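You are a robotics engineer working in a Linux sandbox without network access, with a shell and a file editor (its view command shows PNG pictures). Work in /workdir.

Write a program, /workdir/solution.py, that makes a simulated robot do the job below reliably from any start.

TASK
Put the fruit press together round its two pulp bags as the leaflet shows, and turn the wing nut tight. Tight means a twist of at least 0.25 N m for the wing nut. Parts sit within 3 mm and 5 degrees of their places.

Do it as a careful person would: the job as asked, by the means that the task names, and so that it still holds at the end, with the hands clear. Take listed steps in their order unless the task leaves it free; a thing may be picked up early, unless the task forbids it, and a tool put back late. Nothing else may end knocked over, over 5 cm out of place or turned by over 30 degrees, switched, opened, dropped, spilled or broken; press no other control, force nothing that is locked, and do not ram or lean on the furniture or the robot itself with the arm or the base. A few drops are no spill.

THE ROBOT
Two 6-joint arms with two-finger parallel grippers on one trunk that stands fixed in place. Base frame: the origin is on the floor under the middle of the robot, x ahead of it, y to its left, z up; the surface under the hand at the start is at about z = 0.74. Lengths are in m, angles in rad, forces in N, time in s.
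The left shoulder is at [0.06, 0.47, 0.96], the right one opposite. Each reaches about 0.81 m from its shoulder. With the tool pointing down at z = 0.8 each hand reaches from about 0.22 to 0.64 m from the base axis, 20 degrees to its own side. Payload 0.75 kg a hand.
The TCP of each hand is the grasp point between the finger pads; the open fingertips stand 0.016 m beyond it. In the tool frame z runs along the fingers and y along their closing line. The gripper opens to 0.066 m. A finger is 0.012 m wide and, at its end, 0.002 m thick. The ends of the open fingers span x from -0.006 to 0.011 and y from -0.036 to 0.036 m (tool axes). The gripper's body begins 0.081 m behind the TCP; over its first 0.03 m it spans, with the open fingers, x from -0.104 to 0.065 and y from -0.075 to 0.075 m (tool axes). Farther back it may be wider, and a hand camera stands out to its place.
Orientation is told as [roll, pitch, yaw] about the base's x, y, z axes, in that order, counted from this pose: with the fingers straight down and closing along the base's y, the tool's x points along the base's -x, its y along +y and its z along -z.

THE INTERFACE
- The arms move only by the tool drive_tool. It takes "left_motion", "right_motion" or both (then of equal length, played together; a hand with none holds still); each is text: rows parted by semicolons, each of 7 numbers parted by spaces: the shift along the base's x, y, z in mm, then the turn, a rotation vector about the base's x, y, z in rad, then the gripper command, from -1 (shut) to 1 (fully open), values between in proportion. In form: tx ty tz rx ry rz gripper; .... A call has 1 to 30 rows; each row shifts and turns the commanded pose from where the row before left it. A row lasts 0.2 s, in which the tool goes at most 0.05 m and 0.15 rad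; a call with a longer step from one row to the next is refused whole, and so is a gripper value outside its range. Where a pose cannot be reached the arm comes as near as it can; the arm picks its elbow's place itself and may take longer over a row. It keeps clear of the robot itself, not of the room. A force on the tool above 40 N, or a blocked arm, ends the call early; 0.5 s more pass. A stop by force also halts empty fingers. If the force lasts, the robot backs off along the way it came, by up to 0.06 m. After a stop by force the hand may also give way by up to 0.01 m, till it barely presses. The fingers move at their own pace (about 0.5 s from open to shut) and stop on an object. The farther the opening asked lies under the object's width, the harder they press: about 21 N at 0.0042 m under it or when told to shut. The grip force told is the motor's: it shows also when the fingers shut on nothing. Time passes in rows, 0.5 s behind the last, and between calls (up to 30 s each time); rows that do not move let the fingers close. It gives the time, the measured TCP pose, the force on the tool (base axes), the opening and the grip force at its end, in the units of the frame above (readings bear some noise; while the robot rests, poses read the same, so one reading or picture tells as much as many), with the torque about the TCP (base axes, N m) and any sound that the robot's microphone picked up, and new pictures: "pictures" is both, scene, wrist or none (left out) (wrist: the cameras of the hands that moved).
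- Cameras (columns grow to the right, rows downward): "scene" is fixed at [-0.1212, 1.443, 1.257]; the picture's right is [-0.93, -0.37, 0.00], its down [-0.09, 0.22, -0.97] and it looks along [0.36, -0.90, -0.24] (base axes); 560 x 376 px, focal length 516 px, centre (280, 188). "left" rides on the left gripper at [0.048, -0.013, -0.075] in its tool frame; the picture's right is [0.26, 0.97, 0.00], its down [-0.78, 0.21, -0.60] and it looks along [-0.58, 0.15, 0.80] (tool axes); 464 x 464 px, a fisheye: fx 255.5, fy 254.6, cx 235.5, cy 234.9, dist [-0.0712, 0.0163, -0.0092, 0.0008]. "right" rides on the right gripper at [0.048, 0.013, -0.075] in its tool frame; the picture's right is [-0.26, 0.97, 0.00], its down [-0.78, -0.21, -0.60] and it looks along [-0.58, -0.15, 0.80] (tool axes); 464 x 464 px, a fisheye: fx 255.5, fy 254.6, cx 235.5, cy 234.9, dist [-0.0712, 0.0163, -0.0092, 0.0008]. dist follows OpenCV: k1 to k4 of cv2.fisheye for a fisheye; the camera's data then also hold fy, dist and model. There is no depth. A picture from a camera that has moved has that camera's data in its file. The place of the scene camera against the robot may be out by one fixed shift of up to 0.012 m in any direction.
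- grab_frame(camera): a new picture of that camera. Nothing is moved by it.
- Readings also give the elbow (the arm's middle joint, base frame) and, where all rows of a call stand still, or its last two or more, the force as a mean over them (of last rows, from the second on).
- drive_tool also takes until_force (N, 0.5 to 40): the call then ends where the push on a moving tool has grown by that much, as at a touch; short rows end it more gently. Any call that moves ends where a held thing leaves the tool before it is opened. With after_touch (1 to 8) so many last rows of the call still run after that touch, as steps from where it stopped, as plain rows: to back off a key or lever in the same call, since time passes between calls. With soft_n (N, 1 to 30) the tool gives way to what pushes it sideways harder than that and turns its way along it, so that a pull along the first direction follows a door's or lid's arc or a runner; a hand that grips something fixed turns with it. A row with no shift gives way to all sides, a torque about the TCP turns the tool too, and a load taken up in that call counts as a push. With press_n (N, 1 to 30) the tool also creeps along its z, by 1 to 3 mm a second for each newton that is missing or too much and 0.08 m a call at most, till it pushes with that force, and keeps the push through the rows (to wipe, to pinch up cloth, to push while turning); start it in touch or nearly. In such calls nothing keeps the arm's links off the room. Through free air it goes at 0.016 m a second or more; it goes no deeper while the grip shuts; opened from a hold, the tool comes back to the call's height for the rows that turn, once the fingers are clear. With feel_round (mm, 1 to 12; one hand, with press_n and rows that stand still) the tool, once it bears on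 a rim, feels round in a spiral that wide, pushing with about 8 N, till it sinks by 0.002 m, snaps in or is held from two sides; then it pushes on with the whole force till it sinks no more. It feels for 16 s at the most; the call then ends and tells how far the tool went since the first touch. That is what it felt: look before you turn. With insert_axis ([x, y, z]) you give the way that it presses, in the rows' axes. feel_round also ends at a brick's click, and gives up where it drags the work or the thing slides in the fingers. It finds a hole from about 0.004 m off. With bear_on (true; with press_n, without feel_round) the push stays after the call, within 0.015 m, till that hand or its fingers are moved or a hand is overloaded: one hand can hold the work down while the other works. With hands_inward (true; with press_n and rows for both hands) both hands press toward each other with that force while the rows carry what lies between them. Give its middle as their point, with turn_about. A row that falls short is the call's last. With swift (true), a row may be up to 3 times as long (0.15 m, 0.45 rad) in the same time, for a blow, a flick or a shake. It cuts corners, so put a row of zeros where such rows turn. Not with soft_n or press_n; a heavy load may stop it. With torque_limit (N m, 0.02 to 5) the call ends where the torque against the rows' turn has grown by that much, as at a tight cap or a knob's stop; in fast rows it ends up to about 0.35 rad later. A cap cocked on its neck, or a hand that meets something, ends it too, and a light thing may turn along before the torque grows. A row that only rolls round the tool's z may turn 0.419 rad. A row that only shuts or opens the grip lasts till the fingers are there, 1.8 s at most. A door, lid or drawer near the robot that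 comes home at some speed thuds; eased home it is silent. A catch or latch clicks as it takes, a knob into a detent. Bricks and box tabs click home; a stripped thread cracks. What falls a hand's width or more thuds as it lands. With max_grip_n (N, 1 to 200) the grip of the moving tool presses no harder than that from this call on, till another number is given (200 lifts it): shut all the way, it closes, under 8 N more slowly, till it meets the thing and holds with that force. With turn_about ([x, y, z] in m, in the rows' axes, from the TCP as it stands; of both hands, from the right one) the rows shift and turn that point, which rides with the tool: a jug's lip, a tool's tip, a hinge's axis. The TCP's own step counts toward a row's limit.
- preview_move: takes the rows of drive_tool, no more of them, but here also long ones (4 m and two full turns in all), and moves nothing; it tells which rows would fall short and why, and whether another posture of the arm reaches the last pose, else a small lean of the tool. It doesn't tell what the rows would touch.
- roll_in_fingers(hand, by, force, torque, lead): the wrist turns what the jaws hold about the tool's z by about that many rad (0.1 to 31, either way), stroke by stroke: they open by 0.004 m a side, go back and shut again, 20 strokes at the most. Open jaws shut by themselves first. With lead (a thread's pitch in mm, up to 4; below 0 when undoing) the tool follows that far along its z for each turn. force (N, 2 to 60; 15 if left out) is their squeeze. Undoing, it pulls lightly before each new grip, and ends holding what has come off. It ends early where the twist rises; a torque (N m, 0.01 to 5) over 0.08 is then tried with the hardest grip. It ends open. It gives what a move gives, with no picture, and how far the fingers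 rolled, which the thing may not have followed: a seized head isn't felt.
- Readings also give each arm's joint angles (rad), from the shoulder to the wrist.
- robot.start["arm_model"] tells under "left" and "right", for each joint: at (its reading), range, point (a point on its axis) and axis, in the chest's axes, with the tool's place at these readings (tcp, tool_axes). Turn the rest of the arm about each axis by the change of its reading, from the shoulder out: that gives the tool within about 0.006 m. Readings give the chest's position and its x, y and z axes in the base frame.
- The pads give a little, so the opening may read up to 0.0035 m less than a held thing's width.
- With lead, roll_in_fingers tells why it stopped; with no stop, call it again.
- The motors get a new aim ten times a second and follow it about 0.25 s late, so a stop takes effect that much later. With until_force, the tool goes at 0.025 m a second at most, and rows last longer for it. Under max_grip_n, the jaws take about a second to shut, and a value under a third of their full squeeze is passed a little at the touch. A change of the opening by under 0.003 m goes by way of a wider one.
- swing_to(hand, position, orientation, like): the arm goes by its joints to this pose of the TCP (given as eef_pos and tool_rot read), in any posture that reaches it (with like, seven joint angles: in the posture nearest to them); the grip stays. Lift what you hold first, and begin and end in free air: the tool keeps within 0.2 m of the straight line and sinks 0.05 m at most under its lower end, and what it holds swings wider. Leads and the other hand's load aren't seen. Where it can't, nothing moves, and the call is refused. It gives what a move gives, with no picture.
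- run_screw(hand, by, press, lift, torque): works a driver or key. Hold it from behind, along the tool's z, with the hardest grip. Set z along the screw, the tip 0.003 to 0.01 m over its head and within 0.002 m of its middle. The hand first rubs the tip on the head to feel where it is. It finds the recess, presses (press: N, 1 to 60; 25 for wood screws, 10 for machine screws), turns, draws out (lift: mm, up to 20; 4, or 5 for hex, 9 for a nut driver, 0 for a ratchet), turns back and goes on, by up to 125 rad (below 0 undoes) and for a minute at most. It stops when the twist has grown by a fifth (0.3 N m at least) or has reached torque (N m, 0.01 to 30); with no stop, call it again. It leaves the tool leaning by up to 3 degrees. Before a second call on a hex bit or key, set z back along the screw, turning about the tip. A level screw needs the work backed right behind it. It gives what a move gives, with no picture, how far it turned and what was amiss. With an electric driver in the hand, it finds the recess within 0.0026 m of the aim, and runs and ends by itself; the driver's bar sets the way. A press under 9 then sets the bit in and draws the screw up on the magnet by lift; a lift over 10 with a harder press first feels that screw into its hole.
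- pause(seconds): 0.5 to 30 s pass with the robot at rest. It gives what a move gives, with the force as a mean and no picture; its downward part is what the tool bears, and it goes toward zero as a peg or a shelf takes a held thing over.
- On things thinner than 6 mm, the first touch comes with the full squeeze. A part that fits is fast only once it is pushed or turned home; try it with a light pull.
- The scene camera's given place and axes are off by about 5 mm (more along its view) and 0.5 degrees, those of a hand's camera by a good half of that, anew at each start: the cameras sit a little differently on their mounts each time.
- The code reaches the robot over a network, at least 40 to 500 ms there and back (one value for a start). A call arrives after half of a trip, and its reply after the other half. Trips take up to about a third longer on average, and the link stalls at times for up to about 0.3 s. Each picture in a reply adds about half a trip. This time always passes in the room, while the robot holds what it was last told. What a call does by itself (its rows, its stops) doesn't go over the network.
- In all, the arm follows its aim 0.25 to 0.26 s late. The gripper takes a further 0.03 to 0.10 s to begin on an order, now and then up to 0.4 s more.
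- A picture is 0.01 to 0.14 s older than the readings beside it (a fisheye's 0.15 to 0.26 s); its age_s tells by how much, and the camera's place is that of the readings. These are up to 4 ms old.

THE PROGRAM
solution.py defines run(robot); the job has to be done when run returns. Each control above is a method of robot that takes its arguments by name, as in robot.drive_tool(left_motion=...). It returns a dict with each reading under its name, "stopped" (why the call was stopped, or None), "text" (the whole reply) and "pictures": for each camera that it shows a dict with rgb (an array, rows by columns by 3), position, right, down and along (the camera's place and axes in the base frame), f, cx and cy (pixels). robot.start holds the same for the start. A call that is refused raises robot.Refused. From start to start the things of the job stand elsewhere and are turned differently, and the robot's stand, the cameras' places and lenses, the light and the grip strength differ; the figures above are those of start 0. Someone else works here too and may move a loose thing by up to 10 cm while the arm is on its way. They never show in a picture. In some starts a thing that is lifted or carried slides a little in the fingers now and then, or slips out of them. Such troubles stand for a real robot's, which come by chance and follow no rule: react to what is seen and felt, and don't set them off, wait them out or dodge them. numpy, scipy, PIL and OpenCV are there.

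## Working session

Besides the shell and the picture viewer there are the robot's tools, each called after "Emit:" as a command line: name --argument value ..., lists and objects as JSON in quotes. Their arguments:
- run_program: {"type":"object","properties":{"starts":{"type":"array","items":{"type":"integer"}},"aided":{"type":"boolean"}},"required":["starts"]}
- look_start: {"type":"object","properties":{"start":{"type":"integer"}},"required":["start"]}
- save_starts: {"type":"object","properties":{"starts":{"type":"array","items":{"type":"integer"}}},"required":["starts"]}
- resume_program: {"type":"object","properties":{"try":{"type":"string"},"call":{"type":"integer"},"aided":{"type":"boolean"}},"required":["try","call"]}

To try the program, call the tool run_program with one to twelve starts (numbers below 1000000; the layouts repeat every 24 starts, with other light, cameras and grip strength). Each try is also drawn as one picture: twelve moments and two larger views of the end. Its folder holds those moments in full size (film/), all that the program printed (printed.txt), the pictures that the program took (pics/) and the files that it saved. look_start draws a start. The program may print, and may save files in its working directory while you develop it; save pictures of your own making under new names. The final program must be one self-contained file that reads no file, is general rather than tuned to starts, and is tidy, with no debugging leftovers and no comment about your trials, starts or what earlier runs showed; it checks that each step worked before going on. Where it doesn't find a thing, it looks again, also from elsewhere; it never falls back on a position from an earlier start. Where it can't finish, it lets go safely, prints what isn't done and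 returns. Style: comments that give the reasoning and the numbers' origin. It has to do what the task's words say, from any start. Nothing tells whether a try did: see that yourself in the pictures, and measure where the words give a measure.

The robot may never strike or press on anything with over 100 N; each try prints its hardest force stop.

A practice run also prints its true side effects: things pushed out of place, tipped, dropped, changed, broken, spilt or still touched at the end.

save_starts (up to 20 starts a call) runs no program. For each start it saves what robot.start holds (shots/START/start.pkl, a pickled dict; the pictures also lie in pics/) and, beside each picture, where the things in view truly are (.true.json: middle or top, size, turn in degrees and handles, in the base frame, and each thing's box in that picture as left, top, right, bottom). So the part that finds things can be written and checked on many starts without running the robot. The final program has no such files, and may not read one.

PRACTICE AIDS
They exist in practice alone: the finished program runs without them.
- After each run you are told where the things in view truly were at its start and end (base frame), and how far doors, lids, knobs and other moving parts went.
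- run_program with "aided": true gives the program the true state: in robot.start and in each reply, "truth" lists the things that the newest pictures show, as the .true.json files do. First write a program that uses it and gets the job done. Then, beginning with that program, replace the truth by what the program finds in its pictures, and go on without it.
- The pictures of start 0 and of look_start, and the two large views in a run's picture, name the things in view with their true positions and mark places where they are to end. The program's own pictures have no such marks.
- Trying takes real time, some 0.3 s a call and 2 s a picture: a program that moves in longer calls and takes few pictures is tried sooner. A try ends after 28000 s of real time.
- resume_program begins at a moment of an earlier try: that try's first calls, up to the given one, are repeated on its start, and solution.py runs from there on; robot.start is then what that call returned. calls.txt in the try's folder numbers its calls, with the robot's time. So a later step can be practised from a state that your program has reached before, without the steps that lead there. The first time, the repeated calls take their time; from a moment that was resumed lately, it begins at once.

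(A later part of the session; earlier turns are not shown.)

```bash
cd /workdir && cat src/40_vision.py src/50_room.py
```

```text
# ---------------------------------------------------------------- pictures
class View:
    """A picture from a hand's fisheye, with the readings that it was taken at."""

    def __init__(self, arm, picture):
        self.arm, self.read, self.opening = arm, arm.read, arm.opening
        self.image = cv2.GaussianBlur(np.ascontiguousarray(picture["rgb"]), (0, 0), 0.6)
        self.focal = np.float32([picture["f"], picture["fy"]])
        self.centre = np.float32([picture["cx"], picture["cy"]])
        self.bend = np.float32([*picture["dist"][::-1], 1])
        self.open = self.open_pixels()

    @property
    def camera(self):
        """Worked out anew each time, because the calibration keeps improving."""
        return self.arm.fk(self.read + self.arm.offset) @ self.arm.mount

    def pixels(self, points):
        """Where points, given in the camera's axes, show in the picture."""
        radius = np.hypot(points[..., 0], points[..., 1]) + 1e-12
        angle = np.minimum(np.arctan2(radius, points[..., 2]), 1.5)
        scale = angle * np.polyval(self.bend, angle * angle) / radius
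        return points[..., :2] * scale[..., None] * self.focal + self.centre

    def sample(self, image, pixels):
        """The image's values at the pixels (any array of them); 0 outside the picture."""
        flat = pixels.reshape(-1, 2).astype(np.float32)
        padded = np.resize(flat, (len(flat) // 1000 + 1, 1000, 2))  # remap takes no very long rows
        values = cv2.remap(image, padded, None, cv2.INTER_LINEAR).reshape(-1, *image.shape[2:])
        return values[:len(flat)].reshape(pixels.shape[:-1] + image.shape[2:]).astype(np.float32)

    def shows(self, pixels, distance=1.0):
        """Whether the pixels show what lies that far from the camera."""
        return self.sample(self.open, pixels) > np.minimum(1000 * distance, 254)

    def labels(self):
        labels = materials(tints(self.image) - self.arm.table_tint)
        labels[(self.image.max(2) > 250) & (labels != BRASS)] = GLARE
        labels[self.open < 255] = UNSEEN
        return labels

    def project(self, points):
        into = inv(self.camera).astype(np.float32)
        return self.pixels(points.astype(np.float32) @ into[:3, :3].T + into[:3, 3])

    def labels_at(self, points):
        column, row = np.moveaxis(self.project(points) + 0.5, -1, 0).astype(np.int32)
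        return self.labels[row.clip(0, self.labels.shape[0] - 1), column.clip(0, self.labels.shape[1] - 1)]

    def open_pixels(self):
        """How far (mm) each pixel sees: 255 into the room, less at the fingers, 0 at the rail and the rim."""
        mask = np.zeros(self.image.shape[:2], np.uint8)
        cv2.circle(mask, tuple(self.centre.astype(int).tolist()), int(1.02 * self.focal[0]), 255, -1)
        mask[:3], mask[-50:], mask[:, :3], mask[:, -3:] = 0, 0, 0, 0
        depth = np.full_like(mask, 255)
        z = np.linspace(FINGER[0, 0], FINGER[-1, 0], 25)
        back, front, inner, outer = finger_cut(z)
        cuts = apply(inv(self.arm.mount), [np.stack([np.stack([x, side * (self.opening / 2 + y), z], -1) for x in
                                                     np.linspace(back, front, 4) for y in (inner, outer)], 1)
                                           for side in (1, -1)])
        pieces = np.concatenate([cuts[:, 1:], cuts[:, :-1]], 2).reshape(-1, 16, 3)
        for piece in sorted(pieces, key=lambda piece: -norm(piece, axis=1).min()):
            cv2.fillConvexPoly(depth, cv2.convexHull(np.int32(self.pixels(piece))), 1000 * norm(piece, axis=1).min())
        return cv2.erode(np.minimum(mask, depth), np.ones((5, 5)))

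    def steps(self, pixels, normals, polarity, span, material=None):
        """The changes of colour met along each normal within span pixels: where, and how strong.
        If a material is given, those count little that have it on neither side."""
        along = np.arange(-span - 1, span + 1.1, 0.5)
        line = pixels[:, None] + along[:, None] * normals[:, None]
        aside = (normals[:, ::-1] * [1, -1])[:, None]
        colours = self.sample(self.image, np.stack([line - aside, line, line + aside])).mean(0)
        change = colours[:, 2:] - colours[:, :-2]
        slope = norm(change, axis=2) * (change.sum(2) * polarity[:, None] >= 0)
        before, peak, after = slope[:, :-2], slope[:, 1:-1], slope[:, 2:]
        where = along[2:-2] + 0.5 * np.clip(0.5 * (before - after) / (before - 2 * peak + after - 1e-6), -0.5, 0.5)
        contrast = np.minimum(peak / (colours[:, 2:-2].mean(2) + 30), 0.4)
        if material:
            sides = line[:, 2:-2] + np.multiply.outer([-3, -1.5, 1.5, 3], normals[:, None])
            contrast *= np.maximum(self.sample(np.uint8(self.labels == material) * 255, sides).max(0) / 255, 0.15)
        return where, contrast * ((peak > before) & (peak >= after))


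class Sight:
    """A view with its camera's pose, and the solids that may hide a part, in the part's outer frame."""

    def __init__(self, view, camera, screens):
        self.view, self.eye, self.into, self.screens = view, camera[:3, 3], inv(camera), screens

    def pixels(self, points):
        return self.view.pixels(points @ self.into[:3, :3].T + self.into[:3, 3])

    def visible(self, shape, T):
        """Those edge points of the shape at T that the picture shows, in the shape's axes."""
        eye = apply(inv(T), self.eye)
        edges = shape.outline(eye)
        edges = edges[self.view.shows(self.pixels(apply(T, edges[:, 0])), norm(edges[:, 0] - eye, axis=1))]
        edges = edges[~shape.solids.hide(eye, edges[:, 0])]
        return edges[~self.screens.hide(self.eye, apply(T, edges[:, 0]), skin=-0.0005)]

    def measure(self, edges, T, span, material=None):
        """For each edge point: how it moves across its edge as T is nudged, and the steps found there."""
        points, along, brighter = (edges @ T[:3, :3].T).swapaxes(0, 1)
        pixels = self.pixels(points + T[:3, 3])
        slopes = (self.pixels(points + T[:3, 3] + 1e-5 * np.eye(3)[:, None]) - pixels) / 1e-5
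        normals = unit(np.einsum("ni,ink->nk", along, slopes))[:, ::-1] * [1, -1]
        across = np.einsum("ink,nk->ni", slopes, normals)
        polarity = np.sign((across * brighter).sum(1))
        return np.hstack([across, np.cross(points, across)]), *self.view.steps(pixels, normals, polarity, span, material)


class Fit:
    """The pose near a guess at which a shape's edges lie on those in the pictures.

    Each edge point is drawn to all steps of colour near it, the more the stronger and nearer they
    are, and 'near' narrows from round to round. score is the share of points that end on a step."""

    def __init__(self, shape, guess, doubt, sights, widths=(5, 3.5, 2.5, 1.5, 1, 0.8), start=None):
        T, prior = guess if start is None else start, np.linalg.inv(doubt)
        for turn, width in enumerate(widths):
            if turn % 2 == 0:
                shown = [sight.visible(shape, T) for sight in sights]
            self.count = sum(map(len, shown))
            self.T, self.information, self.score = T, np.zeros((6, 6)), 0.0
            if self.count < 12:
                return
            found = [sight.measure(edges, T, max(3, int(2.5 * width)), shape.plain and shape.material)
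                     for sight, edges in zip(sights, shown)]
            J, where, strength = (np.concatenate(part) for part in zip(*found))
            x, drift = np.zeros(6), gap(T, guess)
            for _ in range(6):
                off = where - (J @ x)[:, None]
                pull = strength ** 2 * np.exp(-0.5 * (off / width) ** 2)
                total = pull.sum(1)
                weight = total / (total + 0.003) / width ** 2
                self.information = J.T @ (J * weight[:, None])
                slope = J.T @ (weight * (pull * off).sum(1) / (total + 1e-12)) - prior @ (drift + x)
                x += np.linalg.solve(self.information + prior, slope)
            T = nudged(T, x)
        hits = np.minimum((strength * (np.abs(where - (J @ x)[:, None]) < 1)).max(1) / 0.08, 1)
        self.T, self.score = T, hits.mean()
        self.doubt = np.linalg.inv(self.information / 4 + prior)  # neighbouring points err alike


def find_mount(arm, picture):
    """Measures where the fisheye sits on the hand, by where the open fingers show in its picture."""
    view, doubt = View(arm, picture), spread([0.004] * 3, [0.006] * 3)
    view.open[:] = 255
    fit = Fit(FINGERS, np.eye(4), doubt, [Sight(view, arm.mount, Solids())], widths=(14, 10, 7, 5, 3, 2, 1, 0.8))
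    arm.mount_doubt = doubt
    if fit.score > 0.7:
        arm.mount = inv(fit.T) @ arm.mount
        arm.mount_doubt = carried(fit.doubt + spread([0.0003] * 3, [0] * 3), inv(arm.mount), np.zeros(3))


class Calibration:
    """Finds where the hands and their cameras truly are, from sightings of the pan.

    What the motors read differs from the truth by an offset at each joint, and each camera sits a
    little off its told place. The unknowns are these 12 numbers for each arm and the pan's pose."""

    # One sighting's own error: the encoders' steps, and edges that shading shifts a little.
    NOISE = spread([0.0004] * 3, 0.0025, 0.0025, 0.002)

    def __init__(self, arms, pan):
        self.arms, self.pan, self.x = arms, pan, np.zeros(24)
        self.first_mounts = [arm.mount for arm in arms]
        joints = spread(0.025, 0.005, 0.005, 0.05, 0.05, 0.05)
        self.doubt = block_diag(joints, arms[0].mount_doubt, joints, arms[1].mount_doubt,
                                spread(0.05, 0.05, 0.002, 0.002, 0.002, 0.3))
        self.pan_may_have_moved(0, 0)

    def pan_may_have_moved(self, shift, turn):
        """What is known so far becomes the prior for the sightings to come."""
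        self.doubt[24:, 24:] += spread(shift, shift, 0, 0, 0, turn)
        self.prior, self.sightings = (self.x.copy(), self.pan, np.linalg.inv(self.doubt)), []

    def slopes(self, arm, read, point):
        """How the pan, as this arm sees it, moves against the pan itself with each unknown."""
        tool, centres, axes = arm.links(read + arm.offset)
        camera = tool @ arm.mount
        centres, axes = np.vstack([centres, [camera[:3, 3]] * 3]), np.vstack([axes, camera[:3, :3].T])
        turns = np.hstack([np.cross(axes, point - centres), axes])
        J = np.zeros((30, 6))
        first = 12 * self.arms.index(arm)
        J[first:first + 12] = np.vstack([turns[:6], np.hstack([axes[6:], np.zeros((3, 3))]), turns[6:]])
        J[24:] = -np.eye(6)
        return J.T

    def expected_doubt(self, view):
        J = self.slopes(view.arm, view.read, self.pan[:3, 3])
        return J @ self.doubt @ J.T + self.NOISE

    def add(self, view, fit):
        information = fit.information / 4
        weight = information @ np.linalg.inv(np.eye(6) + self.NOISE @ information)
        self.sightings.append((view.arm, view.read, inv(view.camera) @ fit.T, weight))
        x0, pan0, prior = self.prior
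        for _ in range(3):
            H, slope = prior.copy(), prior @ np.r_[self.x - x0, gap(self.pan, pan0)]
            for arm, read, seen, weight in self.sightings:
                T = arm.fk(read + arm.offset) @ arm.mount @ seen
                J, miss = self.slopes(arm, read, T[:3, 3]), gap(T, self.pan)
                if seen is not self.sightings[-1][2]:  # an old sighting that disagrees counts for less
                    weight = weight / (1 + miss @ weight @ miss / 40)
                H += J.T @ weight @ J
                slope += J.T @ weight @ miss
            step = -np.linalg.solve(H, slope)
            self.x, self.pan, self.doubt = self.x + step[:24], nudged(self.pan, step[24:]), np.linalg.inv(H)
            for arm, mount, x in zip(self.arms, self.first_mounts, self.x.reshape(2, 12)):
                arm.plan = arm.plan + x[:6] - arm.offset
                arm.offset, arm.mount = x[:6], mount @ pose(x[6:9], rot(x[9:]))


# ---------------------------------------------------------------- the room, and ways through it
TABLE, BOARD, LEAFLET_TOP = 0.74, 0.75, 0.96  # the heights of the table, the boards on it, the leaflet
CELL, MAP_CORNER, MAP_SIZE = 0.005, np.array([0.1, -0.9]), (170, 360)


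class Thing:
    def __init__(self, shape, T, quality=0.0):
        self.shape, self.T = shape, T
        self.quality = quality  # how well the pictures bore that pose out
        self.seat = None  # its place in the press, once it is there
        self.lost = False
        self.mishaps = np.zeros((2, len(shape.grips)))  # for each arm and grip

    @property
    def middle(self):
        return apply(self.T, self.shape.middle)


class Room:
    """What is known to stand where, and what the arms can do among it."""

    def __init__(self, arms):
        self.arms, self.things = arms, []
        self.unknown_top = LEAFLET_TOP  # how high things that have not been found yet may stand
        self.height = self.lowest = np.full(MAP_SIZE, TABLE)  # the ground's height: at most, at least
        self.table, self.board = np.ones(MAP_SIZE, bool), np.zeros(MAP_SIZE, bool)
        self.fixtures = block((-0.2, -0.65, 0), (0.18, 0.65, 0.835))  # the robot's own bench
        for arm in arms:
            self.fixtures += tube(0, 0.09, 0, 1.0).at(pose(arm.shoulder * [1, 1, 0]))

    @staticmethod
    def cells():
        return MAP_CORNER + CELL * grid(*map(np.arange, MAP_SIZE))

    @staticmethod
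    def lookup(chart, points):
        index = np.clip(np.rint((points[..., :2] - MAP_CORNER) / CELL).astype(int), 0, np.array(MAP_SIZE) - 1)
        return chart[index[..., 0], index[..., 1]]

    def distance(self, points, without=(), ground=True):
        """From each point to the nearest obstacle. The ground counts as 2 mm lower than it is,
        since it does no harm if the fingertips brush it."""
        flat = points.reshape(-1, 3)
        gaps = self.fixtures.distance(flat)
        if ground:
            gaps = np.minimum(gaps, flat[:, 2] - np.maximum(self.lookup(self.height, flat), self.unknown_top) + 0.002)
        for thing in self.things:
            if thing not in without:
                near = norm(flat - thing.middle, axis=1) < thing.shape.reach + 0.08
                if near.any():
                    gaps[near] = np.minimum(gaps[near], thing.shape.bulk.distance(apply(inv(thing.T), flat[near])))
        return gaps.reshape(points.shape[:-1])

    def clearance(self, arm, q, opening, without=(), load=None):
        """The room that is left round the arm, and its load, in each of the postures q."""
        balls, radii = arm_balls(arm, q, opening)
        if load:
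            thing, held = load
            balls = np.concatenate([balls, apply(arm.fk(q) @ held, thing.shape.skin)], -2)
            radii, without = np.r_[radii, np.zeros(len(thing.shape.skin))], (*without, thing)
        return (self.distance(balls, without) - radii).min(-1)

    def go(self, arm, q):
        """Takes the arm there through free air. One arm works at a time; the other waits aside."""
        for other in self.arms:
            if other is not arm and not other.parked:
                self.park(other)
        self.travel(arm, q)

    def park(self, arm):
        bearing = arm.sign * (-10 if arm.load else 60) * DEG  # a load stays over the table
        self.travel(arm, arm.ik(pose(arm.shoulder + (0.37 if arm.load else 0.3) * heading(bearing) + 0.14 * UP, leaning(bearing, 0))))
        arm.parked = True

    def travel(self, arm, goal):
        """The tool trails its command, so it stops at each corner, and takes short legs slowly."""
        if arm.aim_is_guess:
            arm.sync()
        way, arm.parked = self.route(arm, goal), False
        for number, q in enumerate(way, 1):
            pace = np.clip(3 * norm((q - arm.plan) * SWEEP), 0.3, 0.6 if arm.load else 0.9)
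            arm.move([q], pace, rest=2 * (number == len(way)))

    def route(self, arm, goal):
        """Postures that lead to the goal, each straight in the joints. Ways round obstacles are sought
        among postures raised or shifted from the two ends, and a leg is checked only when wanted."""
        ends, opening = np.array([arm.plan, goal]), max(arm.opening, arm.grip)
        tools = arm.fk(ends)
        room = np.minimum(self.clearance(arm, ends, opening, load=arm.load) - 0.001, 0.008)

        def roomy(q):  # more room is needed far from the ends, though not right above them
            off = arm.fk(q)[:, None, :3, 3] - tools[:, :3, 3]
            away = norm(off[..., :2], axis=-1) + np.maximum(0, off[..., 2] - 0.13) + np.maximum(0, -off[..., 2])
            return self.clearance(arm, q, opening, load=arm.load) >= np.minimum((room + 0.12 * away).min(1), 0.025)

        def free(a, b):
            q = np.linspace(a, b, 4 + int(norm((a - b) * SWEEP) / 0.01))
            return roomy(q[2::5]).all() and roomy(q).all()

        if free(*ends):
            return ends[1:]
        raised = np.array([[0, -up, up * fold, 0, up * (1 - fold) * level, 0] for up, fold, level in
                           grid((0.1, 0.25, 0.45, 0.7), (0, 0.5, 1), (0, 1))])
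        aside = np.vstack([far * heading(np.arange(8) * np.pi / 4) + up * UP for far, up in ((0.05, 0.01), (0.06, 0.06))]
                          + [np.outer((0.03, 0.06, 0.09, 0.115, 0.16), UP)])
        nodes = np.vstack([*(ends[:, None] + raised), *arm.ik(shifted(tools[:, None], aside))])
        nodes = nodes[arm.slack(nodes) > 0]
        nodes = np.vstack([ends, nodes[roomy(nodes)]]) if len(nodes) else ends
        length, checked = norm((nodes[:, None] - nodes) * SWEEP, axis=-1) + 0.05, set()
        length[0, 1] = length[1, 0] = 0  # which means no leg
        detour = np.zeros(len(nodes))
        for _ in range(600):
            before = dijkstra(length + (length > 0) * detour, indices=1, return_predecessors=True)[1]
            if before[0] < 0:
                break
            way = [0]
            while way[-1] != 1:
                way.append(before[way[-1]])
            for i, j in sorted({*zip(way, way[1:])} - checked, key=min):
                if not free(nodes[i], nodes[j]):
                    length[i, j] = length[j, i] = 0
                    detour[[i, j]] += 0.01 * (np.array([i, j]) > 1)  # a posture that often fails is tried later
                    break
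                checked.add((i, j))
            else:
                return nodes[way[1:]]
        raise NoWay("no free way for the %s arm" % arm.side)

    def holds(self, arm, thing, T, rise, grips=None, release=False, tight=False, lean=1.3):
        """What it costs to hold the thing at T, coming down on it from rise above, with each of its
        grips (columns) in each of its like attitudes (rows). Infinite where that cannot be done.
        Once the thing is in the hand, a tight fit will do: that is what the plan's margins were for."""
        frames, widths, openings, costs = map(np.array, zip(*grips or thing.shape.grips))
        openings = widths + LET_GO if release else openings
        tools = T @ thing.shape.alike[:, None] @ frames
        q = arm.ik(tools)
        slack = np.minimum(arm.slack(q), arm.slack(arm.ik(shifted(tools, rise * UP))))
        reached = (slack > (-0.02 if tight else 0.03)) & (tools[..., 2, 2] < -math.cos(lean))
        room = np.full(slack.shape, -1.0)
        if reached.any():
            room[reached] = self.clearance(arm, q[reached], np.broadcast_to(openings, slack.shape)[reached], [thing])
        cost = costs + 3 * np.maximum(0, 0.3 - slack) + 150 * np.maximum(0, 0.005 - room)
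        return np.where(room > (-0.0025 if tight else 0.001), cost, np.inf)


LET_GO = 0.005  # how much wider than a part the fingers must open to be rid of it
SWEEP = np.array([0.6, 0.6, 0.45, 0.2, 0.3, 0.13])  # how far (m) each joint moves the hand, a radian
```

```bash
cd /workdir && cat src/55_finding.py
```

```text
# ---------------------------------------------------------------- finding things
WORK_AREA = np.array([[0.17, -0.72], [0.85, 0.72]])  # what the hands reach, in front of the robot's bench
ATTITUDES = np.array([np.eye(3)] * 5 + [rx(np.pi), rx(np.pi / 2), rx(-np.pi / 2), ry(np.pi / 2), ry(-np.pi / 2)])


def table_tint(views):
    """The commonest tint near that of pale wood, where the views show the table's plane."""
    points = np.c_[RANDOM.uniform(*WORK_AREA, (5000, 2)), np.full(5000, TABLE)]
    pixels = [view.project(points) for view in views]
    colours = np.vstack([view.sample(view.image, at[view.shows(at)]) for view, at in zip(views, pixels)])
    seen, tint = tints(colours[colours.max(1) < 248]), np.array([0.15, 0.25, 5.4])
    for width in (0.1, 0.06, 0.04, 0.03, 0.03):
        tint = np.average(seen, 0, np.exp(-0.5 * (((seen - tint) / [width, width, 0.12]) ** 2).sum(1)) + 1e-9)
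    return np.float32(tint)


def agreement(material, points, views):
    """How well the views agree that the points, along the last axis but one, are of the material:
    from 1 down to -1. Bare ground speaks against it; another part may merely stand in front."""
    worth, telling = np.full(WHITE + 1, -0.3), np.ones(WHITE + 1)
    worth[[UNSEEN, PINE, WALNUT, GLARE, material]], telling[UNSEEN] = (0, -1, -1, -0.5, 1), 0
    if material in (WHITE, BRASS):  # metal often glares
        worth[GLARE], telling[GLARE] = 0.1, 0.2
    votes = seen = 0
    for view in views:
        labels = view.labels_at(points)
        votes, seen = votes + worth[labels].mean(-1), seen + telling[labels].mean(-1)
    return votes / (seen + 0.03 * len(views) + 0.02)


def best_views(point, views, count=6):
    """The nearest views that show the point."""
    showing = [view for view in views if view.shows(view.project(point))]
    return sorted(showing, key=lambda view: norm(view.camera[:3, 3] - point))[:count]


def sights_of(room, point, views, without=()):
    """The views, each with the things that may stand between it and something at the point."""
    sights = []
    for view in views:
        camera, screens = view.camera, Solids()
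        line = np.linspace(camera[:3, 3], point, 12)
        for thing in room.things:
            if thing not in without and norm(line - thing.middle, axis=1).min() < thing.shape.reach + 0.08:
                screens += thing.shape.solids.at(thing.T)
        sights.append(Sight(view, camera, screens))
    return sights


def unexplained(room, views, without=()):
    """Copies of the views that are blind where known things show."""
    hulls = [(thing.shape.material, apply(thing.T, thing.shape.bulk.corners(0.003)))
             for thing in room.things if thing not in without]
    copies = [copy.copy(view) for view in views]
    for view in copies:
        covered, view.labels = np.zeros_like(view.labels), view.labels.copy()
        for material, corners in hulls:
            for hull in np.int32(view.project(corners)):
                cv2.fillConvexPoly(covered, cv2.convexHull(hull), 1)
            view.labels[(covered > 0) & (view.labels == material)] = UNSEEN
            covered[:] = 0
    return copies


def oddness(room, shape, T):
    """A price for poses that things seldom take: sunk in the ground, afloat, or not upright."""
    skin = apply(T, shape.skin)
    afloat = (skin[..., 2] - room.lookup(room.height, skin)).min(-1)
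    sunk = (room.lookup(room.lowest, skin) - skin[..., 2]).max(-1)
    upright = (T[..., None, 2, :3] * shape.alike[:, :3, 2]).sum(-1).max(-1)
    return 30 * np.maximum(0, sunk - 0.003) + np.clip(20 * (afloat - 0.002), 0, 0.2) + 0.1 * np.minimum(1, 1 - upright) ** 0.5


def evolve(T, worth, doubt, pivot):
    """Breeds poses from the guesses T, in ever smaller steps, toward the one of the greatest worth.
    doubt sets the first steps, which turn about the pivot."""
    for scale in (1, 0.75, 0.55, 0.4, 0.28, 0.2, 0.14, 0):
        T = T[np.argsort(-worth(T))[:25]]
        steps = (RANDOM.normal(0, scale, (300, 6)) * RANDOM.random((300, 6)) ** 2) @ np.linalg.cholesky(doubt).T
        T = np.vstack([T, nudged(T[np.arange(300) % len(T)] @ pose(pivot), steps) @ pose(-pivot)])
    return T[0]


def refined(room, shape, T, doubt, views, without=(), width=3, frame=None):
    """The fit near T to the nearest views. Its quality is high only if both edges and colour agree.
    The doubt is told about the frame, or else about the part's middle."""
    middle = apply(T, shape.middle)
    views = best_views(middle, views)
    fit = Fit(shape, T, carried(doubt, pose(middle) if frame is None else frame, T[:3, 3]),
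              sights_of(room, middle, views, without), np.geomspace(width, 0.8, 6))
    fit.colour = agreement(shape.material, apply(fit.T, shape.core), views)
    fit.quality = fit.score * fit.count / (fit.count + 30) * max(fit.colour, 0)
    return fit


def fitted(room, shape, T, views, without=()):
    """The same for a rough T. Most things stand level on the ground, so that is tried too, and
    preferred if it fits as well."""
    T = min(T @ shape.alike, key=tilt_of)
    fit = refined(room, shape, T, spread([0.004] * 3, [0.15] * 3), views, without)
    if tilt_of(T) < 0.5 and T[2, 3] < BOARD + 0.02:
        R, ground = rz(yaw_of(T)), np.median(room.lookup(room.height, apply(T, shape.skin)))
        T = pose(np.r_[(apply(T, shape.middle) - R @ shape.middle)[:2], min(ground, BOARD)], R)
        level = refined(room, shape, T, spread(0.004, 0.004, 0.002, 0.01, 0.01, 0.15), views, without)
        level.quality *= 1.08
        return max(fit, level, key=lambda fit: fit.quality)
    return fit


def guesses_in(room, shape, views, area, without):
    """Poses in which the part may rest on the ground in the area, the likeliest first."""
    cell = min(0.008, 0.25 * shape.reach)
    low, high = np.r_[area[0], TABLE], np.r_[area[1], BOARD + shape.body[:, 2].max() + 0.025]
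    axes = [np.arange(a, b, cell) for a, b in zip(low, high)]
    spots = grid(*axes)
    worth = np.full(len(spots), -0.3)
    free = room.lookup(room.table, spots) & (room.lookup(room.height, spots) <= BOARD)
    worth[free] = agreement(shape.material, spots[free, None], views)
    spots, volume = spots[worth > 0.1], worth.reshape([len(axis) for axis in axes])
    spots = spots[room.distance(spots, without, ground=False) > 0.008]
    if not len(spots):
        return np.zeros((0, 4, 4))
    count = min(100000, 300 * len(spots))
    R = rz(RANDOM.uniform(0, 2 * np.pi, count)) @ RANDOM.choice(ATTITUDES, count)
    at = RANDOM.choice(spots, count) - np.einsum("nij,nj->ni", R, RANDOM.choice(shape.body, count))
    at[:, 2] = room.lookup(room.height, at + R @ shape.middle) - (R[:, 2] @ shape.skin.T).min(1)
    T = pose(at, R)
    inside, outside = (ndimage.map_coordinates(volume, np.moveaxis((apply(T, points[:16]) - low) / cell, -1, 0),
                                               order=0, cval=-0.2) for points in (shape.body, shape.halo))
    merit = inside.mean(1) - 0.7 * np.maximum(outside, 0).mean(1) + 0.1 * (R[:, 2, 2] > 0.9)
    return T[np.argsort(-merit)[:max(3000, count // 5)]]


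def search(room, shape, views, area, count=1, without=()):
    """Up to count parts of this shape in the area (two corners), apart from the known things."""
    views = unexplained(room, views, without)
    guesses, fits = guesses_in(room, shape, views, area, without), []
    for _ in range(2 * count + 8):
        if not len(guesses) or sum(fit.quality > SURE for fit in fits) >= count:
            break
        middles = apply(guesses, shape.middle)
        away, seen = norm(middles - middles[0], axis=1), best_views(middles[0], views)
        T = evolve(guesses[away < 0.02][:200],
                   lambda T: agreement(shape.material, apply(T, shape.body), seen) - oddness(room, shape, T),
                   spread(0.015, 0.015, 0.01, 0.3, 0.3, 0.6), shape.middle)
        fit = max((fitted(room, shape, T @ turn, views, without) for turn in shape.nearly_alike),
                  key=lambda fit: fit.quality)
        fit.quality *= 1 - oddness(room, shape, fit.T)
        rivals = [other for other in fits if shape.bulk.distance(apply(inv(other.T) @ fit.T, shape.body)).min() < 0.003]
        if fit.quality > max([LIKELY] + [other.quality for other in rivals]):
            fits = [other for other in fits if other not in rivals] + [fit]
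        guesses = guesses[away > max(0.02, 0.5 * shape.reach * (fit.quality < 0.7 * LIKELY))]
        if fit in fits:
            depth = shape.bulk.distance(apply(inv(fit.T) @ guesses, shape.body[:6]).reshape(-1, 3))
            guesses = guesses[depth.reshape(-1, 6).min(1) > 0.005]
    return sorted(fits, key=lambda fit: -fit.quality)[:count]


LIKELY, SURE = 0.25, 0.5


def patches(mask, least):
    """The outlines of the mask's solid patches of more than least square metres."""
    solid = cv2.morphologyEx(mask.astype(np.uint8), cv2.MORPH_OPEN, np.ones((5, 5)))
    outlines = cv2.findContours(solid, cv2.RETR_EXTERNAL, cv2.CHAIN_APPROX_SIMPLE)[0]
    return [outline for outline in outlines if cv2.contourArea(outline) * CELL ** 2 > least]


def filled(outlines):
    """The mask of the outlines' convex hulls."""
    mask = np.zeros(MAP_SIZE, np.uint8)
    for outline in outlines:
        cv2.fillConvexPoly(mask, cv2.convexHull(np.int32(np.round(outline))), 1)
    return mask > 0


def inside_edge(cells, light, weight, outward):
    """The cells on the table's side of one of its edges. That is the straight line, about square
    to the bearing outward, across which the light falls off the most."""
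    best, inside = 0.0, None
    for angle in outward + np.radians(np.arange(-6, 6.1, 0.5)):
        bins = np.int32(cells @ heading(angle)[:2] / CELL + 300)
        total = np.bincount(bins, weight)
        profile = np.bincount(bins, weight * light) / (total + 1e-9)
        fall = (profile[:-3] - profile[3:]) * profile[:-3] * np.minimum(total[:-3], total[3:])
        if fall.max() > best:
            best, inside = fall.max(), bins <= fall.argmax() + 1
    return inside.reshape(MAP_SIZE)


def chart_ground(room, views):
    """Maps the table, the boards on it and the leaflet's stand. Near views count the most."""
    cells = room.cells()
    points = np.c_[cells, np.full(len(cells), TABLE + 0.003)]
    votes, light = np.zeros((WHITE + 1, len(cells))), 0
    for view in views:
        labels, weight = view.labels_at(points), norm(points - view.camera[:3, 3], axis=1) ** -4
        lit = (view.sample(view.image[..., 0], view.project(points)) + 6) / np.exp(view.arm.table_tint[2])
        labels[(lit < 0.5) & np.isin(labels, (PINE, WHITE))] = UNKNOWN  # the floor has much the same tint
        votes[labels, np.arange(len(cells))] += weight
        light = light + weight * np.minimum(lit, 1) * (labels != UNSEEN)
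    seen = votes[UNKNOWN:].sum(0) + 1e-9
    share, (x, y) = (votes / seen).reshape(-1, *MAP_SIZE), cells.T
    room.table = (inside_edge(cells, light / seen, (seen > 1) & (x < 0.4) & (np.abs(y) < 0.55), np.pi)
                  & inside_edge(cells, light / seen, (seen > 1) & (np.abs(x - 0.55) < 0.22) & (y > 0.45), np.pi / 2))
    dark = share[WALNUT] + share[OAK]
    boards = patches((dark > 0.7 * (dark + share[PINE])) & (dark > 0.3) & room.table, 0.02)
    room.board = filled([cv2.boxPoints(cv2.minAreaRect(outline)) for outline in boards])
    paper = filled(patches((share[WHITE] + share[GLARE] > 0.5) & (share[WHITE] > 0.2) & room.table, 0.03))
    room.height = np.where(ndimage.binary_dilation(room.board), BOARD, TABLE)
    room.lowest = np.where(ndimage.binary_erosion(room.board & (share[WALNUT] > 0.3), iterations=2), BOARD, TABLE)
    room.height[ndimage.binary_dilation(paper, iterations=4)] = LEAFLET_TOP
```

```bash
cd /workdir && cat src/60_eyes.py
```

```text
# ---------------------------------------------------------------- looking
PARTS = {STAVE: 8, BAG: 2, PLATE: 1, SCREEN: 1, HOOP: 1, NUT: 1, WASHER: 1}  # the tall ones hide the others
CLEAR_RAY = np.array([0, -math.sin(0.3), math.cos(0.3)])  # in the fisheye's axes, just past the fingertips


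class Eyes:
    """Takes pictures from well chosen places, and keeps what is known of the room true to them."""

    def __init__(self, robot, room):
        self.robot, self.room = robot, room
        self.calibration = self.pan = None

    def look(self, arm):
        if arm.load:
            thing, held = arm.load
            thing.T = arm.tool @ held
        return View(arm, self.robot.grab_frame(camera=arm.side)["pictures"][arm.side])

    def vantages(self, arm, point, distances):
        """Free postures in which the fisheye looks at the point, and the fisheye's places."""
        bearing = math.atan2(*(point - arm.shoulder)[1::-1])
        *angles, distance = grid(bearing + np.radians([-70, -35, 0, 35, 70]), np.radians([-15, 0, 15, 30, 45, 60]),
                                 np.radians([-90, -45, 0, 45, 90]), distances).T
        R = leaning(*angles) @ arm.mount[:3, :3]
        eyes = point - distance[:, None] * (R @ CLEAR_RAY)
        q = arm.ik(pose(eyes, R) @ inv(arm.mount))
        usable = arm.slack(q) > 0.12
        if usable.any():
            usable[usable] = self.room.clearance(arm, q[usable], FULL_OPENING) > 0.025
        return q[usable], eyes[usable]

    def look_at(self, point, unlike=(), arms=None, nearest=0.2):
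        """Looks at the point from near by and steeply, and from another side than the given views did."""
        choices = []
        for arm in arms or [arm for arm in self.room.arms if not arm.load]:
            q, eyes = self.vantages(arm, point, nearest + np.array([0, 0.05, 0.1, 0.17, 0.25]))
            if not len(q):
                continue
            rays = unit(eyes - point)
            hidden = self.room.distance(point + rays[:, None] * np.linspace(0.06, 0.2, 15)[:, None], ground=False) < 0
            cost = (4 * norm(eyes - point, axis=1) - rays[:, 2] + 0.6 * hidden.any(1)
                    + 0.3 * norm((q - arm.q) * SWEEP, axis=1))
            for view in unlike:
                off = view.camera[:3, 3] - point
                if norm(off) < nearest + 0.2 and view.shows(view.project(point)):
                    cost += 0.8 * np.exp(-(norm(rays - unit(off), axis=1) / 0.35) ** 2)
            choices += [(cost[i], arm, q[i]) for i in np.argsort(cost)[:4]]
        for _, arm, q in sorted(choices, key=lambda choice: choice[0]):
            with contextlib.suppress(NoWay):
                self.room.go(arm, q)
                if arm.grip < FULL_OPENING:
                    arm.set_grip(FULL_OPENING)
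                return [self.look(arm)]
        return []

    def survey(self, earlier=()):
        """Looks the table over, each hand its own half."""
        views = []
        for arm in self.room.arms:
            for x, y in ((0.3, 0.52), (0.5, 0.5), (0.68, 0.45), (0.66, 0.27), (0.48, 0.29), (0.3, 0.3),
                         (0.3, 0.08), (0.46, 0.06), (0.62, 0.06)):
                views += self.look_at(np.array([x, arm.sign * y, BOARD]), earlier, [arm], nearest=0.3)
        return views

    def sight_pan(self, view):
        """Where the pan is as this view has it, which is what counts for the hand that took it."""
        expected, doubt = self.calibration.pan, self.calibration.expected_doubt(view)
        starts, unsure = [expected], doubt[0, 0] + doubt[1, 1] > 0.004 ** 2
        if unsure:
            ring, prior = heading(np.arange(24) * np.pi / 12), np.linalg.inv(doubt)

            def worth(T):
                inside, outside = (agreement(RED, apply(T, radius * ring + 0.055 * UP), [view])
                                   for radius in (0.097, 0.12))
                off = gap(T, expected)
                return inside - outside - 0.01 * ((off @ prior) * off).sum(1)

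            guesses = nudged(expected, RANDOM.multivariate_normal(np.zeros(6), doubt, 2000))
            T = evolve(guesses, worth, doubt / 4, np.zeros(3))
            turns = np.radians([-18, -9, 0, 9, 18]) if doubt[5, 5] > 0.15 ** 2 else np.radians([-4, 0, 4])
            starts = T @ pose(R=rz(turns + wrap(yaw_of(expected) - yaw_of(T))))
        # Seen from above, the plate hides much of the pan. But it has little play on the spindle.
        plates = [thing for thing in self.room.things if thing.seat and thing.shape is PLATE]
        shape = PAN.with_part(PLATE, plates[0].in_pan[2, 3]) if plates else PAN
        sights = sights_of(self.room, self.pan.middle, [view], [self.pan, *plates])
        fit = max((Fit(shape, expected, doubt, sights, start=start) for start in starts), key=lambda fit: fit.score)
        note("pan", fit.score, fit.count, gap(fit.T, expected) * 1e3)  #dev
        if fit.count < (90 if unsure else 20):
            return None if unsure else expected
        if fit.score < 0.55:
            return None
        seen = inv(view.camera) @ fit.T
        self.calibration.add(view, fit)
        self.follow_pan()
        return view.camera @ seen

    def follow_pan(self):
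        self.pan.T = self.calibration.pan
        for thing in self.room.things:
            if thing.seat:
                thing.T = self.pan.T @ thing.in_pan

    def pan_roughly(self, views):
        """Where a ring of red of the pan's size lies, with none round it."""
        points = np.c_[self.room.cells(), np.full(np.prod(MAP_SIZE), TABLE + 0.05)]
        red = np.maximum(agreement(RED, points[:, None], views), 0).reshape(MAP_SIZE)
        radius = CELL * np.hypot(*np.mgrid[-30:31, -30:31])
        ring, outside = np.abs(radius - 0.09) < 0.015, np.abs(radius - 0.135) < 0.015
        match = cv2.filter2D(red, -1, ring / ring.sum() - 0.5 * outside / outside.sum(), borderType=cv2.BORDER_CONSTANT)
        return points[match.argmax()] - 0.05 * UP if match.max() > 0.2 else None

    def find_spout(self, views, trust=0.0):
        """The sockets repeat every eighth of a turn; only the spout tells which way the pan faces.
        trust speaks for the way that it was thought to face."""
        turned = self.calibration.pan @ pose(R=rz(np.arange(8) * np.pi / 4))
        self.calibration.pan = turned[np.argmax(agreement(RED, apply(turned, SPOUT), views) + trust * np.eye(8)[0])]
        self.calibration.pan_may_have_moved(0, 0)
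        self.follow_pan()

    def calibrate(self, views):
        """Each hand looks at the pan from those postures that tell the most about its errors."""
        point = self.pan_roughly(views)
        if point is None:
            raise Trouble("the pan is not to be seen")
        self.calibration = calibration = Calibration(self.room.arms, pose(point))
        self.pan = Thing(PAN, calibration.pan)
        self.room.things = [self.pan]
        for arm in self.room.arms[::-1]:
            q, eyes = self.vantages(arm, point + 0.05 * UP, (0.27, 0.32, 0.37, 0.42))
            slopes = np.array([calibration.slopes(arm, posture - arm.offset, point) for posture in q])
            noise = calibration.NOISE * (norm(eyes - point, axis=1)[:, None, None] / 0.28) ** 3
            tried, good = np.zeros(len(q)), 0
            for _ in range(10):
                gain = (np.linalg.slogdet(slopes @ calibration.doubt @ slopes.swapaxes(1, 2) + noise)[1]
                        - np.linalg.slogdet(noise)[1])
                best = np.argmax(gain - 3 * tried)
                tried += np.exp(-(norm(q - q[best], axis=1) / 0.5) ** 2)
                self.room.go(arm, q[best])
                views.append(self.look(arm))
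                good += self.sight_pan(views[-1]) is not None
                if good == 6:
                    break
            else:
                raise Trouble("the %s hand's camera could not make out the pan" % arm.side)
        self.find_spout(views[-12:])

    def refind_pan(self):
        """After the pan has been moved."""
        views, point = [], self.pan.T[:3, 3]
        for _ in range(3):
            for _ in range(2):
                views += self.look_at(point + 0.05 * UP, views, nearest=0.3)
            seen = self.pan_roughly(views)
            if seen is not None:
                point = np.r_[seen[:2], self.pan.T[2, 3]]
                self.calibration.pan = pose(point, self.pan.T[:3, :3])
                self.calibration.pan_may_have_moved(0.02, 0.3)
                if sum(self.sight_pan(view) is not None for view in views) >= 2:
                    self.pan.lost = False
                    return self.find_spout(views, trust=0.7)
        raise Trouble("the pan is not to be seen")

    def take_stock(self, views):
        """Finds the loose parts, and looks again from elsewhere at what is doubtful or missing."""
        room = self.room
        for attempt in range(5):
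            room.things = [thing for thing in room.things if thing.quality > SURE or thing.seat or thing is self.pan]
            missing = []
            for shape, count in PARTS.items():
                count -= sum(thing.shape is shape for thing in room.things)
                fits = search(room, shape, views, WORK_AREA, count) if count else []
                room.things += [Thing(shape, fit.T, fit.quality) for fit in fits]
                missing += [shape] * (count - len(fits))
            loose = [thing for thing in room.things if not thing.seat and thing is not self.pan]
            for thing in loose:  # now that it is known what hides what
                fit = fitted(room, thing.shape, thing.T, unexplained(room, views, [thing]), [thing])
                thing.T, thing.quality = fit.T, fit.quality
            note("stock", [(t.shape.name[-5:], t.quality) for t in loose if t.quality < 0.6], [s.name for s in missing])  #dev
            spots = [thing.middle for thing in sorted(loose, key=lambda thing: thing.quality)
                     if thing.quality < (0.45 if attempt == 0 else 0.35)][:4]
            if not missing and (not spots or attempt > 1):
                room.unknown_top = 0
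                return
            room.unknown_top = BOARD + 0.11  # a stave in the rack
            staves = [thing.middle for thing in loose if thing.shape is STAVE]
            if STAVE in missing and staves:
                spots += [np.mean(staves, 0) + (0.03, y, 0) for y in (-0.1, 0, 0.1)]
            if missing and (attempt > 0 or not spots):
                views += self.survey(views)
            for spot in spots:
                views += self.look_at(spot, views)
        raise Trouble("not to be found: " + ", ".join(shape.name for shape in missing))

    def start_over(self):
        """Looks the whole table over afresh."""
        views = self.survey()
        if self.calibration is None:
            for arm in self.room.arms:
                arm.table_tint = table_tint([view for view in views if view.arm is arm])
            self.calibrate(views)
            chart_ground(self.room, views)
        for thing in self.room.things:
            thing.quality = 0.0
        self.take_stock(views)

    def refind(self, thing):
        """Looks for a loose thing round where it was last, and then everywhere."""
        views, middle = [], thing.middle * [1, 1, 0] + BOARD * UP
        top, self.room.unknown_top = self.room.unknown_top, BOARD + 2 * thing.shape.middle[2]
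        try:
            for reach in (0.16, 0.3):
                for _ in range(3):
                    views += self.look_at(middle, views, nearest=reach + 0.1)
                area = np.clip([middle[:2] - reach, middle[:2] + reach], *WORK_AREA)
                fits = search(self.room, thing.shape, views, area, without=[thing])
                if fits and fits[0].quality > 0.35:
                    thing.T, thing.quality, thing.lost = fits[0].T, fits[0].quality, False
                    note("refound", thing.shape.name, thing.quality, thing.middle - middle, tilt_of(thing.T))  #dev
                    return
        finally:
            self.room.unknown_top = top
        self.start_over()

    def in_hand(self, view, play=1.0):
        """Measures how the load lies in the fingers. They leave it free along their faces, where it
        may have slid; a part that is held far from its middle also prises them apart a little."""
        thing, held = view.arm.load
        tool, shape, sights = view.arm.tool, thing.shape, [Sight(view, view.camera, Solids())]
        pad, sag = tool @ pose(PAD), 0.006 + 0.5 * abs(apply(held, shape.middle)[1])

        def fit_from(T, R, sink, shift, turn):
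            T = shifted(pad @ pose(R=R) @ inv(pad) @ T, -sink * UP)
            doubt = carried(spread(shift, 0.0003, shift, sag, turn, 0.006), pad, T[:3, 3])
            return Fit(shape, T, doubt, sights, np.geomspace(6, 0.8, 6))

        def evidence(fit):
            return (fit.score - 0.5) * fit.count

        still = max((fit_from(tool @ held, rx(droop), 0, 0.0005 * play, 0.012 * play)
                     for droop in ((0,) if sag < 0.02 else (-0.1, -0.05, 0, 0.05, 0.1))), key=evidence)
        slid = max((fit_from(still.T, ry(turn), sink, 0.002, 0.06)
                    for sink, turn in grid((0, 0.005, 0.01), np.linspace(-0.45, 0.45, 7))), key=evidence)
        best = slid if evidence(slid) > evidence(still) + 0.09 * still.count else still  # mostly it has not slid
        note("held", "SLID" * (best is slid), still.score, slid.score, best.count, gap(inv(tool) @ best.T, held) * 1e3)  #dev
        shot("held", view, [(shape, best.T)])  #dev
        if best.score > 0.45:
            view.arm.load, thing.T = (thing, inv(tool) @ best.T), best.T

    def check_seat(self, arm, thing):
        view = self.look(arm)
        pan = self.sight_pan(view)
        fit = refined(self.room, thing.shape, thing.T, spread([0.002] * 3, [0.03] * 3), [view], [thing], 5)
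        note("check", fit.quality, fit.score, fit.count, gap(fit.T, (self.pan.T if pan is None else pan) @ thing.in_pan) * 1e3)  #dev
        shot("check", view, [(thing.shape, fit.T)])  #dev
```

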